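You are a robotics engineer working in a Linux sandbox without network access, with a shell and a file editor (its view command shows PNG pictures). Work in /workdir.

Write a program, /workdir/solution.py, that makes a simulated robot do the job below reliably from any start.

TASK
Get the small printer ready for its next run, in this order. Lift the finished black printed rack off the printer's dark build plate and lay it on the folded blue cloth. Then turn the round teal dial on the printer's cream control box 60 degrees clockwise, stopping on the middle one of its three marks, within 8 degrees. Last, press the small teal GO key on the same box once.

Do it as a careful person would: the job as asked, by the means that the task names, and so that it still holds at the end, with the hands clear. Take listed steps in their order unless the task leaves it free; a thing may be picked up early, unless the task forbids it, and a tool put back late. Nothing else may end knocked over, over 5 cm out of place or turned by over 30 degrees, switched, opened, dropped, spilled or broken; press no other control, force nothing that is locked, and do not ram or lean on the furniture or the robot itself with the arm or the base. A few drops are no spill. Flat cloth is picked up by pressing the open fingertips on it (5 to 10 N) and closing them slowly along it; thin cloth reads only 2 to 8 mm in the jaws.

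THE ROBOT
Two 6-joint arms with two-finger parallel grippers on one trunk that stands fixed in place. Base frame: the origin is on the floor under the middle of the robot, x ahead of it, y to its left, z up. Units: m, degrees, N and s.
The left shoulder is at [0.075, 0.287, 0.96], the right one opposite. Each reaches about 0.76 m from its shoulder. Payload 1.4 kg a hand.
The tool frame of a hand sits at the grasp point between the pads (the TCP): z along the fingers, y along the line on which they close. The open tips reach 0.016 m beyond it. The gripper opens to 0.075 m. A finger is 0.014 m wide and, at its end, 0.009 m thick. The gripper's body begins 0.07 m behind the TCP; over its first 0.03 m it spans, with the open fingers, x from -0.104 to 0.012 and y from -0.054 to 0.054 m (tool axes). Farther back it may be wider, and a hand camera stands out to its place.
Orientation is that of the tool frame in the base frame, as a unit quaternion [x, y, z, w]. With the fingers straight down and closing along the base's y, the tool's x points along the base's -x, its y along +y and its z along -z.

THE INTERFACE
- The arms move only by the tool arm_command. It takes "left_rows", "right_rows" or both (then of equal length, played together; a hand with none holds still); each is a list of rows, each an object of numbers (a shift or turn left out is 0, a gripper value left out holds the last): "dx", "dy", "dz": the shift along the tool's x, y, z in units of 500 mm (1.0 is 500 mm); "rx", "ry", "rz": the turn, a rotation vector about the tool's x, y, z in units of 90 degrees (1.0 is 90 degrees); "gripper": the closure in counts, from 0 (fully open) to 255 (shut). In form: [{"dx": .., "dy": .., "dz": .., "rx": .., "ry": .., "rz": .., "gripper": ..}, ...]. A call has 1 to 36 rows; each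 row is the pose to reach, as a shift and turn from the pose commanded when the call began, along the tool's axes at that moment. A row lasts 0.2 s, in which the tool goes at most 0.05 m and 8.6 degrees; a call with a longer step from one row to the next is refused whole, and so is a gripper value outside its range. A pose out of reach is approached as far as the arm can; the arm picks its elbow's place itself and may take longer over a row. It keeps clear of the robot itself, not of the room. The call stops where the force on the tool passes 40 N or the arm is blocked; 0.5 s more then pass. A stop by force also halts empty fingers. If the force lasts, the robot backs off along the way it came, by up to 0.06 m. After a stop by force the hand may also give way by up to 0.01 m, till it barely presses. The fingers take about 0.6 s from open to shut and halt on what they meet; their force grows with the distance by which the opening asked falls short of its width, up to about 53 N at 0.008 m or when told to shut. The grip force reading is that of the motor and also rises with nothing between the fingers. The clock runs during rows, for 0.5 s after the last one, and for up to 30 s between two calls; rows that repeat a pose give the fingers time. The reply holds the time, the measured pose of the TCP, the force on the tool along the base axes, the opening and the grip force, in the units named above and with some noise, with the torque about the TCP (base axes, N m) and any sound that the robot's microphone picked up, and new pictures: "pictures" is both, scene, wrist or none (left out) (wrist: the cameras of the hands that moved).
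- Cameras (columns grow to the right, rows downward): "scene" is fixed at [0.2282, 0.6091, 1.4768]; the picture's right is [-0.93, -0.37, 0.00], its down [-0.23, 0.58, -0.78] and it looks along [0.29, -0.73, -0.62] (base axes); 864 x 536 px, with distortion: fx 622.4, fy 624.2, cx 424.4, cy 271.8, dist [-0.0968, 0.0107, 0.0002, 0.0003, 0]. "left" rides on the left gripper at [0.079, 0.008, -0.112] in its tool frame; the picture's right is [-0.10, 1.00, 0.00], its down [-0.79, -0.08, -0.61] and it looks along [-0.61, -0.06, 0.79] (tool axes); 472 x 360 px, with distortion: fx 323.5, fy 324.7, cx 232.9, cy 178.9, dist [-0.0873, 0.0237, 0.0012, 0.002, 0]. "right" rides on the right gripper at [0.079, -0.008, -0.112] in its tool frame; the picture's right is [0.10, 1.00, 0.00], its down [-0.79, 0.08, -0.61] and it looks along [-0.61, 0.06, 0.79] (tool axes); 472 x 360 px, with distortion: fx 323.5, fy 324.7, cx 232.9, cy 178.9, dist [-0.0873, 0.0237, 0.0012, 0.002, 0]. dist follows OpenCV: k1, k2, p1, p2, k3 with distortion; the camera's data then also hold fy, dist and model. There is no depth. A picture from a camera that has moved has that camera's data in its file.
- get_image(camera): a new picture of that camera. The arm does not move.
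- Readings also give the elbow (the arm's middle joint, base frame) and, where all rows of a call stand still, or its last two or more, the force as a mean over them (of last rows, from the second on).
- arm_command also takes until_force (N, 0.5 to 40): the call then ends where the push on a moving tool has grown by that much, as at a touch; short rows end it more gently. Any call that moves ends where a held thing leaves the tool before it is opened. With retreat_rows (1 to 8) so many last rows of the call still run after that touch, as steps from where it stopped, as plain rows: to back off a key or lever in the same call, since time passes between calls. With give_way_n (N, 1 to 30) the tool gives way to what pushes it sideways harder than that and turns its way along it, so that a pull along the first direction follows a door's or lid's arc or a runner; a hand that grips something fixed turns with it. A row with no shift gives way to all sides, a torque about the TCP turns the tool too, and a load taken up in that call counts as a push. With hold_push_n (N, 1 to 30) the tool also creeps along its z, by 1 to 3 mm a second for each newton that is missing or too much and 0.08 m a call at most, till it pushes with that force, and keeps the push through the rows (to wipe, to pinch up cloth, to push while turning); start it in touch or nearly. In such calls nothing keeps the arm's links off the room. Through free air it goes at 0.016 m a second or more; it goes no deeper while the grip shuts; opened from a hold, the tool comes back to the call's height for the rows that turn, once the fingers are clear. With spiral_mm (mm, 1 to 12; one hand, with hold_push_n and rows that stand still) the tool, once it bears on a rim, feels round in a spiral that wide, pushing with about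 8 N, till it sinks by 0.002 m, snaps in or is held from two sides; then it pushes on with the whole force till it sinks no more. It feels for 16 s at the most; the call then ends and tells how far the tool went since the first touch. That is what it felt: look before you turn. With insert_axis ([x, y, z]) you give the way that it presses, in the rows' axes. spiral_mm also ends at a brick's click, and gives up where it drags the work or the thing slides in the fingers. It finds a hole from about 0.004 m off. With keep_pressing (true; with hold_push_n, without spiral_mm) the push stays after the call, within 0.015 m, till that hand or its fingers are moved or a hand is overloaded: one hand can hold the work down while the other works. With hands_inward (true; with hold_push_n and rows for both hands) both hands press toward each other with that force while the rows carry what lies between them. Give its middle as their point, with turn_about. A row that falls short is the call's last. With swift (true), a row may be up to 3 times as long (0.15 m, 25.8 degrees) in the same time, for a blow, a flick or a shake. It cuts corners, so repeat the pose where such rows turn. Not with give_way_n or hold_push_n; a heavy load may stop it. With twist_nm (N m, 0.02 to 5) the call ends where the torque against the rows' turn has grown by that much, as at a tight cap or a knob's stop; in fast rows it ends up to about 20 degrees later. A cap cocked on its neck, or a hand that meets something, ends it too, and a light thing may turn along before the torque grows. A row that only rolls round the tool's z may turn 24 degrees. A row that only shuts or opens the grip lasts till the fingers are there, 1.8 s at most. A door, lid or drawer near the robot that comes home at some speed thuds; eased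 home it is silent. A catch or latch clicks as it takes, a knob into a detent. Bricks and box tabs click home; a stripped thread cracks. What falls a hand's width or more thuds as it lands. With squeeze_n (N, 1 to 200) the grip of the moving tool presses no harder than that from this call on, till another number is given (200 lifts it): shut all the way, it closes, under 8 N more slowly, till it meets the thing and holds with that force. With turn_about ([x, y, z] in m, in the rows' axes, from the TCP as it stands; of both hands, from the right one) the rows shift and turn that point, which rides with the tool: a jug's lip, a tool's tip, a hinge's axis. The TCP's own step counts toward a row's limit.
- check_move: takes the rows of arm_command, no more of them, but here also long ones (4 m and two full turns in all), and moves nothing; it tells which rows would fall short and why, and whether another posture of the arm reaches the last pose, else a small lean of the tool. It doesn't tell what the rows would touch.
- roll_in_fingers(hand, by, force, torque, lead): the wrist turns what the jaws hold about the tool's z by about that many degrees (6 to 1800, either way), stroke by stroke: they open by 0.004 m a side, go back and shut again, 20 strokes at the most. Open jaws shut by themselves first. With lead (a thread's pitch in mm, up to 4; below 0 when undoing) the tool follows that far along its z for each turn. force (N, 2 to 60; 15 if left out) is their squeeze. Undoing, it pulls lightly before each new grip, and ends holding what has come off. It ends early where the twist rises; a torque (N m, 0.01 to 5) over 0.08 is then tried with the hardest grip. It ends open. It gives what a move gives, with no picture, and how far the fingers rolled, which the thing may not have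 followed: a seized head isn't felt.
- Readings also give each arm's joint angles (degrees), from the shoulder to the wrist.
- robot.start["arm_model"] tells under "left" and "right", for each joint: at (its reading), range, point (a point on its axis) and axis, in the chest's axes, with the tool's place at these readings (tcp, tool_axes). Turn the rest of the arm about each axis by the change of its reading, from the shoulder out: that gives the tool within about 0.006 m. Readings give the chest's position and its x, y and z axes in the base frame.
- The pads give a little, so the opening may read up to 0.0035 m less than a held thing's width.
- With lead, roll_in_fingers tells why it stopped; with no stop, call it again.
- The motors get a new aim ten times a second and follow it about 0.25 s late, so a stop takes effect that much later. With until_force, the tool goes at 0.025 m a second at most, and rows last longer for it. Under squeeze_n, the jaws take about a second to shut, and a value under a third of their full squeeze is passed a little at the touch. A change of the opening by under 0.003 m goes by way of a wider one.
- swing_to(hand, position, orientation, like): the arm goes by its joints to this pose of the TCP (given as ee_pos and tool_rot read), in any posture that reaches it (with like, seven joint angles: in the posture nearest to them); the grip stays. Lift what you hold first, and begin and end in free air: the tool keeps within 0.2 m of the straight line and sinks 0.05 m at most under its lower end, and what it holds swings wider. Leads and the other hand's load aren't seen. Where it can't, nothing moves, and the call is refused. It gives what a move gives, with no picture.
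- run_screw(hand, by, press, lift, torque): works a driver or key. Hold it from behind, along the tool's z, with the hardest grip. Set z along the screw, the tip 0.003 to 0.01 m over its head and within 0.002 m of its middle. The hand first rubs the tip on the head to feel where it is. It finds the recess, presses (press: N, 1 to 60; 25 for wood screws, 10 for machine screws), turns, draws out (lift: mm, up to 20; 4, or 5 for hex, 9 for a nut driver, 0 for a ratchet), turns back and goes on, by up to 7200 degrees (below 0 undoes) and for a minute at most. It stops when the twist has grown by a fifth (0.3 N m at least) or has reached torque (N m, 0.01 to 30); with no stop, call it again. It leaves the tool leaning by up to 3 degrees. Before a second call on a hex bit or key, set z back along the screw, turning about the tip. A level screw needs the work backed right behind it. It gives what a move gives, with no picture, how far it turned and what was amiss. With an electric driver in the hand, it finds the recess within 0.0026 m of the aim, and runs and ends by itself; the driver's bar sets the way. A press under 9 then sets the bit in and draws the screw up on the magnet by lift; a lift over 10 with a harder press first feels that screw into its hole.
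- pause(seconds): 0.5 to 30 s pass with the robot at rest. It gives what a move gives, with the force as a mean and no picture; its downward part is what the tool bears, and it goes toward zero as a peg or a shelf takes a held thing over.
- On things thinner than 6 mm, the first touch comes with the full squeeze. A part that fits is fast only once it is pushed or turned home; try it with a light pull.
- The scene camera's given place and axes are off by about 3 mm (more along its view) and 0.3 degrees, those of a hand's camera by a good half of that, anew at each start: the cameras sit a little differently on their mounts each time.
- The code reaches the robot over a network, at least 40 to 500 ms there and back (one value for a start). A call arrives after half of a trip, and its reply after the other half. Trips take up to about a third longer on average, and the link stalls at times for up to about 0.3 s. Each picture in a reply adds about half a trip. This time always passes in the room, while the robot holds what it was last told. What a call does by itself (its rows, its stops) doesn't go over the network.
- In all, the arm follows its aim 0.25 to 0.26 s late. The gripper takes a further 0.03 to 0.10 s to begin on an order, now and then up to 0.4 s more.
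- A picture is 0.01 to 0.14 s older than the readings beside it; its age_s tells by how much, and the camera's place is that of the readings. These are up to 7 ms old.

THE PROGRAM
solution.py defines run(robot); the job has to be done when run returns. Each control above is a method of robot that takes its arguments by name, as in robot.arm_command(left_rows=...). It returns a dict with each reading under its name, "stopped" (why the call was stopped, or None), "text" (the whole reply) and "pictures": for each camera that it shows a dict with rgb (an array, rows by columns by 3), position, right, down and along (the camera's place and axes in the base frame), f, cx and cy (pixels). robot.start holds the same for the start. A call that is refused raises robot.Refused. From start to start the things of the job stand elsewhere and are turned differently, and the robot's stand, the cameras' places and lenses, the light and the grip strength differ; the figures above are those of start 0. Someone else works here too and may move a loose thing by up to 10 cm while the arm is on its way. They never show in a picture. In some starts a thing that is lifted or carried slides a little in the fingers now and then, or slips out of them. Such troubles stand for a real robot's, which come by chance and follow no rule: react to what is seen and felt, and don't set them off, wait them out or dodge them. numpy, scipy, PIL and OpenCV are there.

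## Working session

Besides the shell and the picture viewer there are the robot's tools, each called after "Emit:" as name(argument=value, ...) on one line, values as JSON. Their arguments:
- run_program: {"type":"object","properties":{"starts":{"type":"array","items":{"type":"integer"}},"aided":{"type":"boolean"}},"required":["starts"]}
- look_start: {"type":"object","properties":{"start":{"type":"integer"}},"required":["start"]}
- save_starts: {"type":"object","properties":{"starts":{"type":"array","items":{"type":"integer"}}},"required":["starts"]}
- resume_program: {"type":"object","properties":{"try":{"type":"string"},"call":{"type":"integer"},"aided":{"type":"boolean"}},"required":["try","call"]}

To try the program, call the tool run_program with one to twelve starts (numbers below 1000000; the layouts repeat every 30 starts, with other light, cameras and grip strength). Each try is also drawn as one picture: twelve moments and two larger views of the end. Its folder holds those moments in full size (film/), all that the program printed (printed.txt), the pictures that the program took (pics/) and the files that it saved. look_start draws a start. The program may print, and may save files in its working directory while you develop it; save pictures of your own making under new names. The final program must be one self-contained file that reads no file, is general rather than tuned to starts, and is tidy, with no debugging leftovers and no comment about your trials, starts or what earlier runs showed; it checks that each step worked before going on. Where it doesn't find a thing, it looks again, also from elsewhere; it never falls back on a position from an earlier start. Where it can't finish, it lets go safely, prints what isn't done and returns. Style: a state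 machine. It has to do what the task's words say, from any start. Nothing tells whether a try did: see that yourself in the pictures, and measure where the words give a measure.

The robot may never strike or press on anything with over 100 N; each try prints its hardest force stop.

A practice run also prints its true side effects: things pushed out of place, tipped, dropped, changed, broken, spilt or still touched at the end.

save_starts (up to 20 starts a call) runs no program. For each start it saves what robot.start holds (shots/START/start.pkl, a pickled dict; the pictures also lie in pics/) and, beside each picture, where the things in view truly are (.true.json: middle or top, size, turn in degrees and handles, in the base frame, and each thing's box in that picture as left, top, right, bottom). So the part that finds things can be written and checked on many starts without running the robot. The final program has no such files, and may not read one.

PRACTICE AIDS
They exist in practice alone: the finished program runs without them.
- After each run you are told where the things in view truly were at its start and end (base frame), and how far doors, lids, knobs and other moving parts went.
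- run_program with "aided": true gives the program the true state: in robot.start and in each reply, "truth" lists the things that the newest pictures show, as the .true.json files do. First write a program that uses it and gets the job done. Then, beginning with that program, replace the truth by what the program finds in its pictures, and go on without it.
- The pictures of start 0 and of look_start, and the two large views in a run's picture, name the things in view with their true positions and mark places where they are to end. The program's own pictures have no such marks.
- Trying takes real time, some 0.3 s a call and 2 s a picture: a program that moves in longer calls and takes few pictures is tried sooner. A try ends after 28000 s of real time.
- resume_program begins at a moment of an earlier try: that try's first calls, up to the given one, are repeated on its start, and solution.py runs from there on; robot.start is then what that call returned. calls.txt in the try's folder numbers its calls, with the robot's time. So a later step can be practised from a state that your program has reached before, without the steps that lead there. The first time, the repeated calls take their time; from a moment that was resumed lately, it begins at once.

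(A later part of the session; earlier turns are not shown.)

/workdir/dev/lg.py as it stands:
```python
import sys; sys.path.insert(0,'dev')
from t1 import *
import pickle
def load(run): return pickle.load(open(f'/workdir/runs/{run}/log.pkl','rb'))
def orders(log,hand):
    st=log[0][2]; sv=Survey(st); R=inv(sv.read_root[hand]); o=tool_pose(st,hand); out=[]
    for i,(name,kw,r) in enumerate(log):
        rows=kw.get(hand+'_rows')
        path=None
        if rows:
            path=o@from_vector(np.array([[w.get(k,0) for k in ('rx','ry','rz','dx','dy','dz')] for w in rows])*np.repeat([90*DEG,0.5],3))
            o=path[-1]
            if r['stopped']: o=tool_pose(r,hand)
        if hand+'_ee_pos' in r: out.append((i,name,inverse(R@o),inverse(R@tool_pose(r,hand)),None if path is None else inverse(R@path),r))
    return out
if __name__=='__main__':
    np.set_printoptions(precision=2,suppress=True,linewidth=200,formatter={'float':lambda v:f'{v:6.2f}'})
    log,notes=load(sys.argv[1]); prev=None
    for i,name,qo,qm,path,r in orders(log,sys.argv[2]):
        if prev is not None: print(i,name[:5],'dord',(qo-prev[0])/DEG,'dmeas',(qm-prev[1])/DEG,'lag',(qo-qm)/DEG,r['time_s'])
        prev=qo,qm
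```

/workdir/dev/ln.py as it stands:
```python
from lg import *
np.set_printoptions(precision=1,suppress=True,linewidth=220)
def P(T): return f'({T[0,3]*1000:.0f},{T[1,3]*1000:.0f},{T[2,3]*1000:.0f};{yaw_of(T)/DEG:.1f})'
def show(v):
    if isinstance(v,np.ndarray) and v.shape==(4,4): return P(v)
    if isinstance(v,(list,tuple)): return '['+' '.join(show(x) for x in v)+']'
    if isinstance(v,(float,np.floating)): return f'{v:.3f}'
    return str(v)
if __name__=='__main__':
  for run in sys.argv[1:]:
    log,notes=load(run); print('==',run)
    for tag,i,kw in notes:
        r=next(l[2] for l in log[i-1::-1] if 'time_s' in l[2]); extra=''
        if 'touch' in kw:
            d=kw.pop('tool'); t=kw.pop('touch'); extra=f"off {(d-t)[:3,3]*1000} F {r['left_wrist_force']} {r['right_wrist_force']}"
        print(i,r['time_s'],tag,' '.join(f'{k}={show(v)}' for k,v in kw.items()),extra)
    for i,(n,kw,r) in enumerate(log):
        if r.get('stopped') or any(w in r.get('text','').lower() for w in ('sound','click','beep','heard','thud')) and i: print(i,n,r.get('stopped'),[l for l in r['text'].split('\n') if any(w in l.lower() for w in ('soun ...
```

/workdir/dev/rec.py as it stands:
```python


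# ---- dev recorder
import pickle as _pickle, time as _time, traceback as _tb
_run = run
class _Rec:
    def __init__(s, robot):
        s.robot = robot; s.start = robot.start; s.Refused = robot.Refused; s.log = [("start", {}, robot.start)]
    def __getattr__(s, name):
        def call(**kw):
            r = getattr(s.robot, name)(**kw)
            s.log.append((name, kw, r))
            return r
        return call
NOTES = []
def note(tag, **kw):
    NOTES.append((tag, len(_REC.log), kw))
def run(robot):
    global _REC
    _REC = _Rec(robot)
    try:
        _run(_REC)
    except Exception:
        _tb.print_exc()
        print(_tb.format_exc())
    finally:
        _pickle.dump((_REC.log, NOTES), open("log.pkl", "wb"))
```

```bash
cd /workdir; python dev/ln.py 020_start28 | cut -c1-200; for s in 39 24 19 16 17; do python dev/ln.py 020_start$s | grep -v -e ' panel ok=True' -e ' racks ' -e ' cloth cloth' | cut -c1-170; done
```

```text
== 020_start28
7 10.3 panel ok=True 
11 19.0 panel ok=True 
14 23.2 panel ok=True 
17 27.2 panel ok=True 
19 28.9 cloth cloth=(-6,194,780;75.0) match=0.020 
22 32.8 cloth cloth=(-20,180,780;69.0) match=0.838 
24 34.6 racks fits=[[(108,-306,850;3.5) 0.747] [(102,-269,850;-175.0) 0.354]] 
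27 41.7 racks fits=[[(106,-310,850;4.5) 0.589] [(106,-310,850;4.5) 0.589]] 
31 54.2 racks fits=[[(107,-308,850;4.2) 0.572] [(105,-308,850;4.1) 0.564]] 
39 70.4 racks fits=[[(191,-322,850;0.8) 0.421] [(194,-273,850;-90.9) 0.308]] 
39 70.4 hover rack=(107,-308,850;4.2) here=0.104 best=(191,-322,850;0.8) there=0.421 own=0.506 
41 80.5 down height=0.001 
42 81.8 shut opening=0.062 grip=(-48,-0,14;180.0) off [2.4 0.5 2.7] F [0.5, 1.4, 0.5] [0.0, 0.4, 2.0]
44 87.0 trouble text=the right arm was stopped: stopped in row 10 (right hand): the held thing left the tool; the commanded pose is now the measured one 
48 90.9 cloth cloth=(-18,168,780;69.0) match=0.448 
51 97.1 cloth cloth=(-16,172,780;69.0) match=0.926 
53 98.9 racks fits=[[(85,-254,850;6.0) 0.871] [(49,-112,850;0.5) 0.344]] 
56 105.2 racks fits=[[(85,-259,850;6.1) 0.764] [(85,-259,850;6.3) 0.762]] 
60 117.7 racks fits=[[(84,-256,850;6.5) 0.676] [(84,-259,850;6.4) 0.675]] 
68 132.9 racks fits=[[(53,140,760;-111.5) 0.396] [(43,117,780;-111.7) 0.395]] 
68 132.9 hover rack=(84,-256,850;6.5) here=0.151 best=(53,140,760;-111.5) there=0.396 own=0.546 
70 141.9 down height=0.000 
71 143.2 shut opening=0.062 grip=(-40,-0,14;-180.0) off [1.1 1.2 2.1] F [-0.3, 0.6, -0.3] [0.6, 0.4, 2.9]
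77 153.3 overcloth here=0.676 best=(-18,168,780;69.0) there=0.695 opening=0.062 
86 165.0 down height=0.007 opening=0.062 
93 174.6 laid fit=0.769 rack=(-10,181,780;39.2) cloth=(-18,168,780;69.0) 
96 180.3 panel ok=True 
96 180.3 pointer angle=1.047 
107 196.1 down height=0.001 
108 197.4 shut opening=0.032 off [2.1 0.8 1.1] F [0.0, 0.2, 0.2] [1.4, 2.0, 4.2]
115 210.6 panel ok=True 
115 210.6 pointer angle=0.003 
118 214.1 panel ok=True 
130 232.6 press bearing=0.013 off [3.7 3.1 0.8] F [-0.2, 0.8, -0.2] [3.7, 2.8, 2.6]
135 239.3 panel ok=True 
135 239.3 display same=0.268 clicks=1 
43 arm_command stopped in row 10 (right hand): the held thing left the tool; the commanded pose is now the measured one []
108 arm_command None ['heard: click']
129 arm_command None ['heard: click']
== 020_start39
72 169.8 hover rack=(73,-189,850;0.4) here=0.208 best=(191,-221,850;-89.0) there=0.420 own=0.471 
75 181.7 down height=0.000 
76 183.3 shut opening=0.062 grip=(-24,-0,14;180.0) off [ 2.3 -1.5  2.7] F [0.6, -1.1, -0.2] [-3.3, 0.0, 2.4]
84 195.9 overcloth here=0.245 best=(0,272,780;45.0) there=0.245 opening=0.062 
92 205.3 down height=0.004 opening=0.062 
99 214.4 laid fit=0.878 rack=(5,280,780;0.2) cloth=(-4,274,780;45.0) 
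102 219.6 pointer angle=1.040 
109 230.4 down height=0.001 
110 231.6 shut opening=0.033 off [ 1.2 -1.4  0.7] F [0.5, 0.0, -0.4] [-6.2, -3.4, 2.2]
117 243.6 pointer angle=0.006 
139 272.2 press bearing=0.012 off [ 5.  -1.8  1.4] F [1.0, -0.5, -0.7] [-1.3, -0.5, 3.4]
144 278.3 display same=0.262 clicks=1 
110 arm_command None ['heard: click']
138 arm_command None ['heard: click']
== 020_start24
34 61.0 hover rack=(72,-190,850;0.1) here=0.661 best=(71,-186,850;0.2) there=0.662 own=0.534 
37 67.3 down height=0.001 
38 69.0 shut opening=0.062 grip=(-24,-0,13;180.0) off [ 3.  -0.2  3.3] F [0.5, 1.1, 1.0] [-4.1, -0.9, 1.6]
46 82.2 overcloth here=0.489 best=(2,316,780;66.0) there=0.490 opening=0.062 
52 90.6 down height=0.005 opening=0.062 
59 99.6 laid fit=0.826 rack=(6,315,780;18.3) cloth=(0,318,780;63.0) 
62 106.1 pointer angle=1.050 
69 117.9 down height=0.000 
70 119.2 shut opening=0.033 off [-0.6 -1.6  0.6] F [0.6, 0.0, 0.6] [2.9, 2.7, 2.9]
77 131.3 pointer angle=-0.016 
88 149.2 press bearing=0.013 off [ 1.3 -0.8  0.2] F [0.9, -0.9, 0.0] [2.8, 2.9, 2.3]
97 166.6 display same=0.281 clicks=1 
70 arm_command None ['heard: click']
87 arm_command None ['heard: click']
== 020_start19
40 87.8 hover rack=(54,-315,850;174.0) here=0.675 best=(57,-312,850;173.6) there=0.675 own=0.690 
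42 94.1 down height=-0.001 
43 96.0 shut opening=0.062 grip=(16,-0,13;-0.0) off [ 5.9 -0.7  1.6] F [1.5, 0.4, 0.5] [-1.5, -1.1, 1.8]
50 108.8 overcloth here=0.364 best=(-24,230,780;36.0) there=0.364 opening=0.062 
60 123.3 down height=0.010 opening=0.062 
67 134.1 laid fit=0.670 rack=(-20,238,780;-143.9) cloth=(-28,228,780;36.0) 
70 139.8 pointer angle=1.045 
78 154.7 down height=0.001 
79 156.1 shut opening=0.033 off [ 1.8 -0.6  1. ] F [0.3, -0.3, -0.2] [2.4, 3.7, 3.7]
86 169.1 pointer angle=0.015 
105 197.8 press bearing=0.010 off [1.7 1.  0.2] F [1.6, 0.9, -1.1] [1.5, 1.8, 1.8]
110 204.9 display same=0.270 clicks=1 
79 arm_command None ['heard: click']
104 arm_command None ['heard: click']
== 020_start16
43 75.9 hover rack=(8,-200,850;95.6) here=0.895 best=(9,-197,850;95.2) there=0.896 own=0.631 
46 83.1 down height=0.002 
47 84.9 shut opening=0.064 grip=(71,3,13;16.0) off [ 2.4 -1.4  3.7] F [1.3, 1.0, 0.5] [0.0, 0.9, 2.5]
55 97.8 overcloth here=0.537 best=(-12,278,780;45.0) there=0.600 opening=0.064 
60 105.7 down height=0.005 opening=0.064 
67 115.9 laid fit=0.730 rack=(-2,272,780;169.5) cloth=(-12,280,780;45.0) 
70 122.7 pointer angle=1.046 
79 138.3 down height=0.003 
80 139.6 shut opening=0.033 off [ 1.  -0.3  2.7] F [0.5, 0.8, 0.1] [-5.9, -2.7, 3.7]
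87 152.2 pointer angle=0.013 
99 171.8 press bearing=0.011 off [-0.1 -0.8  1.5] F [1.3, 0.1, -0.1] [-4.2, -1.9, 2.7]
104 178.5 display same=0.260 clicks=1 
80 arm_command None ['heard: click']
98 arm_command None ['heard: click']
== 020_start17
44 103.2 hover rack=(31,-208,850;89.5) here=0.611 best=(27,-206,850;89.6) there=0.611 own=0.299 
46 108.2 down height=0.001 
47 110.0 shut opening=0.064 grip=(24,-2,14;8.0) off [ 1.2 -0.8  4.2] F [0.2, 1.0, 0.6] [-5.1, -2.5, 1.5]
55 123.9 overcloth here=0.849 best=(-42,150,780;63.0) there=0.877 opening=0.063 
61 132.4 down height=0.004 opening=0.063 
68 141.8 laid fit=0.685 rack=(-30,155,780;-159.5) cloth=(-40,152,780;66.0) 
71 148.3 pointer angle=1.038 
77 159.0 down height=0.001 
78 160.5 shut opening=0.032 off [ 0.   0.5 -0. ] F [0.7, 0.1, 0.3] [-0.9, -0.2, 4.3]
85 172.8 pointer angle=0.002 
101 201.4 press bearing=0.012 off [ 1.8 -0.6 -0.2] F [0.2, 0.4, 0.1] [-1.2, -0.7, 2.8]
106 208.2 display same=0.261 clicks=1 
78 arm_command None ['heard: click']
100 arm_command None ['heard: click']
```

View /workdir/runs/020_start28/film.png

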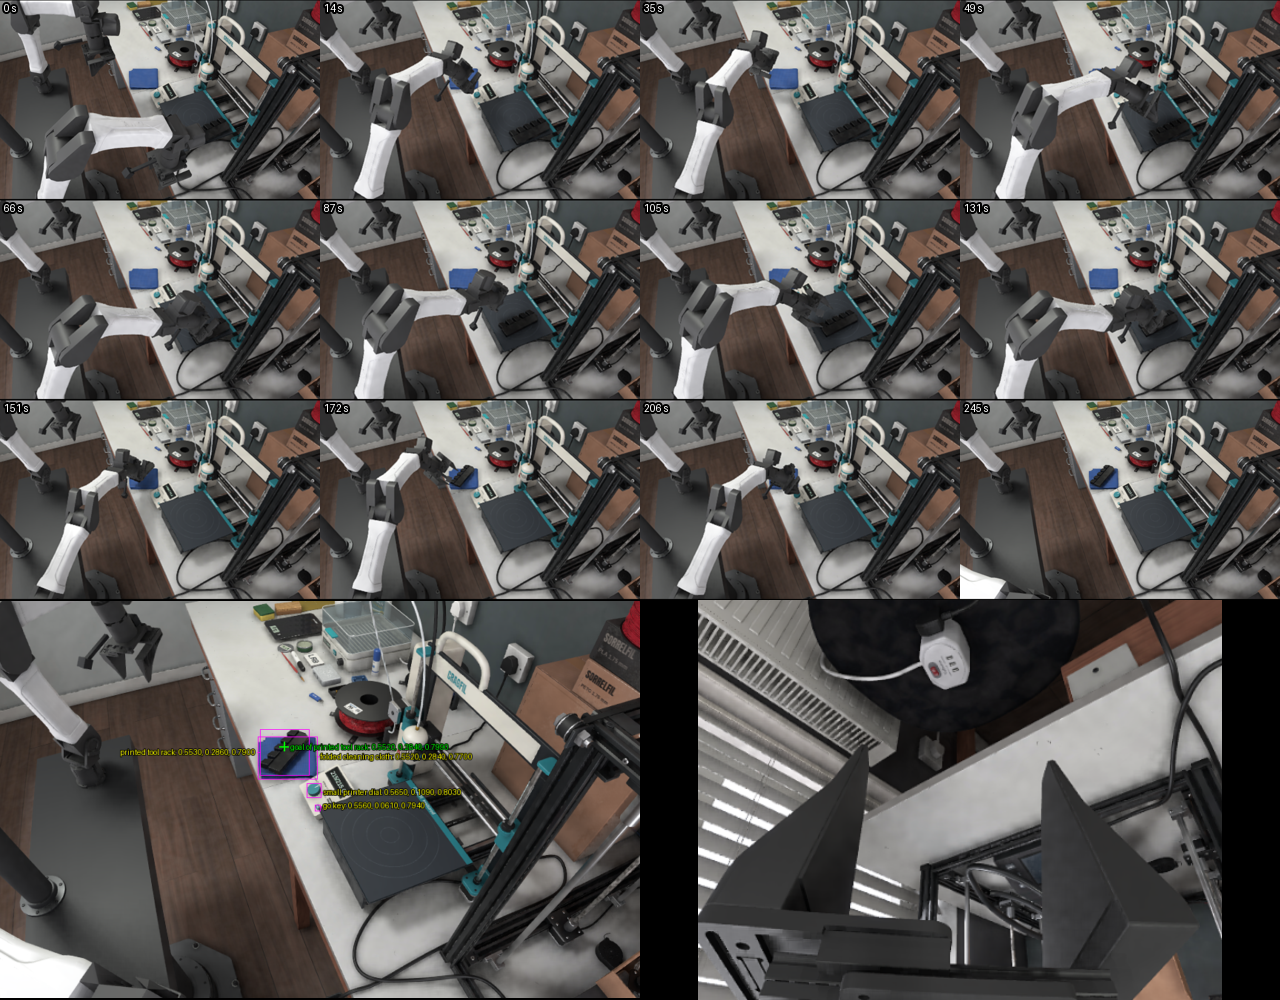

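```bash
cd /workdir; wc -l dev/src/*; cat dev/b.sh; cat dev/src/10_head* dev/src/20_models* dev/src/30_kin*
```

```text
  114 dev/src/10_head.py
   63 dev/src/20_models.py
   96 dev/src/30_kin.py
  224 dev/src/40_vision.py
  133 dev/src/45_things.py
   84 dev/src/50_survey.py
  273 dev/src/60_arm.py
   99 dev/src/70_plans.py
  371 dev/src/80_job.py
 1457 total
cd /workdir; cat dev/src/*.py dev/rec.py > solution.py; python -c "import ast;ast.parse(open(\"solution.py\").read())"
"""Get the small printer ready for its next run.

The job is a state machine (see Job): find the printer, lay the rack on the cloth, turn the
dial to its middle mark, press GO once, and take the hands away.

The arms' readings are off by degrees, so every picture of the control panel also serves to
calibrate the camera and the arm that took it (see Survey). All planning is done in the printer's
frame: origin on the floor under the dial, x into the desk, y to the left, z up.
Lengths are in metres and angles in radians unless a name says otherwise.
"""
from collections import Counter

import cv2
import numpy as np
from scipy.ndimage import map_coordinates
from scipy.optimize import least_squares, minimize
from scipy.spatial.transform import Rotation

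DEG = np.pi / 180
X, Y, Z = np.eye(3)
HANDS = ("left", "right")


class Trouble(Exception):
    """A step did not work out as planned."""


# ---------------------------------------------------------------- poses and shapes

def unit(v):
    return v / np.linalg.norm(v, axis=-1, keepdims=True)


def pose(axes=np.eye(3), origin=(0, 0, 0)):
    """4 x 4 pose; like most helpers here it also takes stacks of values."""
    axes, origin = np.asarray(axes, float), np.asarray(origin, float)
    T = np.zeros(np.broadcast_shapes(axes.shape[:-2], origin.shape[:-1]) + (4, 4))
    T[..., :3, :3], T[..., :3, 3], T[..., 3, 3] = axes, origin, 1
    return T


def shift(v):
    return pose(origin=v)


def turn(rotvec):
    rotvec = np.asarray(rotvec, float)
    axes = Rotation.from_rotvec(rotvec.reshape(-1, 3)).as_matrix()
    return pose(axes.reshape(rotvec.shape[:-1] + (3, 3)))


def yawed(angle):
    return turn(np.multiply.outer(angle, Z))


def above(T, height):
    return shift(np.multiply.outer(height, Z)) @ T


def inv(T):
    back = np.swapaxes(T[..., :3, :3], -1, -2)
    return pose(back, -np.einsum("...ij,...j->...i", back, T[..., :3, 3]))


def apply(T, points):
    return np.asarray(points, float) @ np.swapaxes(T[..., :3, :3], -1, -2) + (
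        T[:3, 3] if T.ndim == 2 else T[..., None, :3, 3])


def from_vector(v):
    """Pose from six numbers: a rotation vector and a shift."""
    return shift(v[..., 3:6]) @ turn(v[..., :3])


def to_vector(T):
    rotvec = Rotation.from_matrix(T[..., :3, :3].reshape(-1, 3, 3)).as_rotvec()
    return np.concatenate([rotvec.reshape(T.shape[:-2] + (3,)), T[..., :3, 3]], -1)


def between(A, B, share):
    """Poses on the straight way from A to B."""
    return A @ from_vector(np.multiply.outer(share, to_vector(inv(A) @ B)))


def yaw_of(T):
    return np.arctan2(T[..., 1, 0], T[..., 0, 0])


def wrap(angle, period=2 * np.pi):
    return (angle + period / 2) % period - period / 2


def grid(*axes):
    """All combinations of the given values, one flat array for each."""
    return [a.ravel() for a in np.meshgrid(*axes, indexing="ij")]


def rectangle(x0, x1, y0, y1):
    return np.array([(x0, y0), (x1, y0), (x1, y1), (x0, y1)])


def circle(radius, count=24):
    angles = np.arange(count) * 2 * np.pi / count
    return radius * np.c_[np.cos(angles), np.sin(angles)]


def level(polygon, z):
    return np.c_[polygon, np.full(len(polygon), z)]


def prism(polygon, z0, z1):
    return np.vstack([level(polygon, z0), level(polygon, z1)])


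# ---------------------------------------------------------------- the things of the job

DESK_Z, PLATE_Z, CLOTH_Z = 0.760, 0.850, 0.780
DESK_EDGE_X = -0.112
PLATE = (-0.029, 0.211, -0.347, -0.093)

# The control panel slopes by 20 degrees. Its own frame lies at the foot of the dial.
PANEL = shift((0, 0, 0.799)) @ turn(-20 * DEG * Y)
DIAL_RADIUS, DIAL_TOP, POINTER_TOP = 0.0164, 0.010, 0.011
DIAL_MIDDLE_MARK = 0.0                  # pointer angle about the panel's z; it starts at +60 degrees
GO_KEY = np.array([-0.012, -0.048, 0.0012])
PANEL_PARTS = [apply(PANEL, part) for part in (
    level(rectangle(0.04415, 0.07977, -0.05875, 0.03487), -0.0009),     # display
    prism(circle(DIAL_RADIUS), 0.0001, DIAL_TOP),                       # dial
    prism(rectangle(-0.0165, -0.0075, -0.055, -0.041), -0.001, 0.0012),  # GO key
    prism(rectangle(0.0155, 0.0245, -0.0585, -0.0415), -0.001, 0.0012))]  # TYPE key
PANEL_POINTS = np.vstack([PANEL_PARTS[0], PANEL_PARTS[1][24::6], PANEL_PARTS[2][4:], PANEL_PARTS[3][4:]])

# The rack is a slab with five teeth. Its frame: x along it, y toward the teeth, z from its underside.
RACK_LENGTH, RACK_WIDTH, RACK_HEIGHT = 0.168, 0.063, 0.020
RACK_SLAB = np.array([(-0.083, -0.0315), (0.070, -0.0315), (0.084, -0.013), (0.084, 0.006), (-0.083, 0.006)])
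RACK_TOOTH = np.array([(-0.081, 0.006), (-0.054, 0.006), (-0.064, 0.0285), (-0.083, 0.0315)])
RACK_FACES = [level(RACK_SLAB, 0.0155)] + [level(RACK_TOOTH + (0.034 * k, 0), 0.019) for k in range(5)]
RACK_BOX = prism(rectangle(-0.084, 0.084, -0.0315, 0.0315), 0, RACK_HEIGHT)
RACK_BALLS = level(np.transpose(grid(np.linspace(-0.076, 0.076, 6), (-0.024, 0.024))), RACK_HEIGHT / 2)

CLOTH_SIDE = 0.164
CLOTH_AREA, CLOTH_STEP = (-0.18, 0.24, -0.06, 0.56), 0.002      # the part of the desk that is searched for it

# What the arms keep clear of: (frame, low corner, high corner).
FURNITURE = [
    (pose(), (DESK_EDGE_X, -1.5, 0.62), (0.8, 1.5, DESK_Z)),            # desk
    (PANEL, (-0.034, -0.068, -0.06), (0.089, 0.044, 0.001)),            # control box
    (PANEL, (-0.017, -0.017, 0.0), (0.017, 0.017, DIAL_TOP)),           # dial
    (pose(), (PLATE[0], PLATE[2], 0.7), (0.45, PLATE[3], PLATE_Z)),     # bed and build plate
    (pose(), (-0.055, -0.33, 0.7), (0.0, -0.11, 0.826)),                # front of the bed's frame
    (pose(), (0.19, -0.42, 0.7), (0.40, 0.05, 1.25)),                   # gantry
    (pose(), (0.155, -0.15, 0.92), (0.23, -0.08, 1.05)),                # print head
    (pose(), (0.13, -0.13, 1.05), (0.25, 0.13, 1.35)),                  # arch of the feed tube
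    (pose(), (0.16, 0.06, 0.7), (0.30, 0.14, 1.1)),                     # its way down to the spool
    (pose(), (0.15, 0.12, 0.7), (0.8, 1.5, 0.87)),                      # spool and loose things
    (pose(), (0.0, 0.50, 0.7), (0.8, 1.5, 0.80)),                       # tools farther along the desk
    (pose(), (0.33, 0.48, 0.7), (0.8, 1.5, 1.10)),                      # filament dryer
    (pose(), (-0.11, -0.50, 0.7), (0.8, -0.37, 0.80)),                  # cords beside the printer
    (pose(), (0.05, -1.5, 0.7), (0.8, -0.48, 1.6)),                     # the neighbouring printer
]
# Until the printer is found, the arms stay close to the robot and high up (base frame).
UNSEEN_ROOM = [(pose(), (0.1, -2, 0), (2, 2, 0.90)), (pose(), (0.44, -2, 0), (2, 2, 2))]
# The robot's cross-beam and mast, in the base frame.
TRUNK = [((-0.10, -0.43, 0.0), (0.175, 0.43, 0.86)), ((-0.05, -0.04, 0.8), (0.03, 0.04, 2.0))]


def box_gaps(points, boxes):
    """Distance from each point to the nearest box."""
    nearest = np.inf
    for frame, low, high in boxes:
        local = (points - frame[:3, 3]) @ frame[:3, :3]
        outside = np.maximum(np.subtract(low, local), np.subtract(local, high))
        gap = np.linalg.norm(np.maximum(outside, 0), axis=-1) + np.minimum(outside.max(-1), 0)
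        nearest = np.minimum(nearest, gap)
    return nearest


# ---------------------------------------------------------------- the arm

# Joint values: azimuth, shoulder, elbow bend (0 is straight), wrist pitch, wrist swing, roll.
# An arm's root frame lies on its first axis at the height of the shoulder.
SHOULDER_OUT, UPPER_ARM, FOREARM, WRIST, FOREARM_KINK = 0.02, 0.264, 0.2522, 0.074, 13.76 * DEG
HUB_TO_TCP = np.array([0.044, 0, 0.1663])
JOINT_LOW = np.array([-140, -80, 14, -85, -84, -114]) * DEG
JOINT_HIGH = np.array([140, 112, 155, 85, 84, 114]) * DEG
FULL_OPENING, TIP_REACH, TIP_HALF_WIDTH = 0.075, 0.016, 0.007
FINGERTIP_BALLS = 6


def _fingers(opening):
    """Outline of each finger (tool frame) at its tip, its waist and its root."""
    half = opening / 2
    cuts = ((TIP_REACH, -0.007, 0.007, 0.0, 0.006), (-0.020, -0.042, 0.009, -0.001, 0.016),
            (-0.050, -0.104, 0.012, -0.003, 0.035), (-0.066, -0.104, 0.012, -0.003, 0.035))
    return [[level(rectangle(x0, x1, side * (half + y0), side * (half + y1)), z) for z, x0, x1, y0, y1 in cuts]
            for side in (-1, 1)]


def _hand_balls(opening):
    """Balls (x, y, z, radius) in the tool frame that stand for the hand; fingertips first."""
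    half = opening / 2
    balls = [(x, s * (half + 0.004), 0.011, 0.005) for x in (-0.003, 0.003) for s in (-1, 1)]
    balls += [(x, s * (half + 0.008), -0.022, 0.006) for x in (0.004, -0.036) for s in (-1, 1)]
    for s in (-1, 1):
        balls += [(x, s * (half + 0.025), -0.056, 0.011) for x in (0.002, -0.048, -0.096)]
        balls += [(x, s * 0.022, -0.072, 0.014) for x in (-0.002, -0.048, -0.092)]
    balls += [(-0.044, 0, z, 0.031) for z in (-0.105, -0.14, -0.175)] + [(-0.08, 0, -0.098, 0.02)]
    balls += [(0.088, 0, -0.118, 0.02), (0.055, 0, -0.121, 0.009), (0.025, 0, -0.121, 0.009)]
    return np.array(balls)


def _chain(q):
    """Tool pose and the balls (centres, radii) of the links, in the root frame."""
    azimuth, shoulder, bend, pitch, swing, roll = (q[..., i, None] for i in range(6))
    out, across = np.cos(azimuth) * X + np.sin(azimuth) * Y, np.cos(azimuth) * Y - np.sin(azimuth) * X

    def heading(angle):
        return np.sin(angle) * out + np.cos(angle) * Z

    start = SHOULDER_OUT * out
    elbow = start + UPPER_ARM * heading(shoulder)
    wrist = elbow + FOREARM * heading(shoulder + bend)
    slope = shoulder + bend + FOREARM_KINK + pitch
    hub, inward = wrist + WRIST * heading(slope), heading(slope + np.pi / 2)
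    z = np.cos(swing) * heading(slope) + np.sin(swing) * across
    x = np.cos(roll) * inward + np.sin(roll) * np.cross(z, inward)
    tool = pose(np.stack([x, np.cross(z, x), z], -1), hub + HUB_TO_TCP[0] * x + HUB_TO_TCP[2] * z)
    knee = elbow + 0.06 * heading(shoulder + bend + FOREARM_KINK - np.pi / 2)
    centres = [start + (elbow - start) * t for t in (0.35, 0.7, 1)]
    centres += [knee + (wrist - knee) * t for t in (0, 0.25, 0.5, 0.75, 1)] + [hub - 0.07 * inward]
    return tool, np.stack(centres, -2), np.array([0.045, 0.045, 0.055, 0.05, 0.04, 0.04, 0.04, 0.045, 0.045])


def forward(q):
    return _chain(q)[0]


def inverse(T):
    """Joint values for a tool pose in the root frame; out of reach, the bend comes out as 0."""
    x, z = T[..., :3, 0], T[..., :3, 2]
    hub = T[..., :3, 3] - T[..., :3, :3] @ HUB_TO_TCP
    azimuth = np.arctan2(hub[..., 1], hub[..., 0])
    out = np.cos(azimuth)[..., None] * X + np.sin(azimuth)[..., None] * Y
    slope = np.arctan2((z * out).sum(-1), z[..., 2]) % (2 * np.pi)
    swing = np.arcsin(np.clip((z * np.cross(Z, out)).sum(-1), -1, 1))
    far = (hub * out).sum(-1) - SHOULDER_OUT - WRIST * np.sin(slope)
    high = hub[..., 2] - WRIST * np.cos(slope)
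    bend = np.arccos(np.clip((far ** 2 + high ** 2 - UPPER_ARM ** 2 - FOREARM ** 2) / (2 * UPPER_ARM * FOREARM), -1, 1))
    shoulder = np.arctan2(far, high) - np.arctan2(FOREARM * np.sin(bend), UPPER_ARM + FOREARM * np.cos(bend))
    inward = np.cos(slope)[..., None] * out - np.sin(slope)[..., None] * Z
    roll = np.arctan2((np.cross(inward, x) * z).sum(-1), (inward * x).sum(-1))
    return np.stack([azimuth, shoulder, bend, slope - shoulder - bend - FOREARM_KINK, swing, roll], -1)


def joint_room(q):
    """How far the joints are from their nearest limit; negative beyond it."""
    return np.minimum(q - JOINT_LOW, JOINT_HIGH - q).min(-1)


def arm_balls(root, q, opening):
    """Centres and radii of the balls that stand for an arm; fingertips first."""
    tool, centres, radii = _chain(q)
    hand = _hand_balls(opening)
    centres = np.concatenate([apply(tool, hand[:, :3]), centres], -2)
    return apply(root, centres), np.r_[hand[:, 3], radii]


def hand_solids(opening):
    """Convex pieces (tool frame) of the hand that its own camera sees."""
    pieces = [np.vstack(cuts[i:i + 2]) for cuts in _fingers(opening) for i in range(3)]
    return pieces + [prism(rectangle(-0.104, 0.012, -0.075, 0.075), -0.075, -0.060)]
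```

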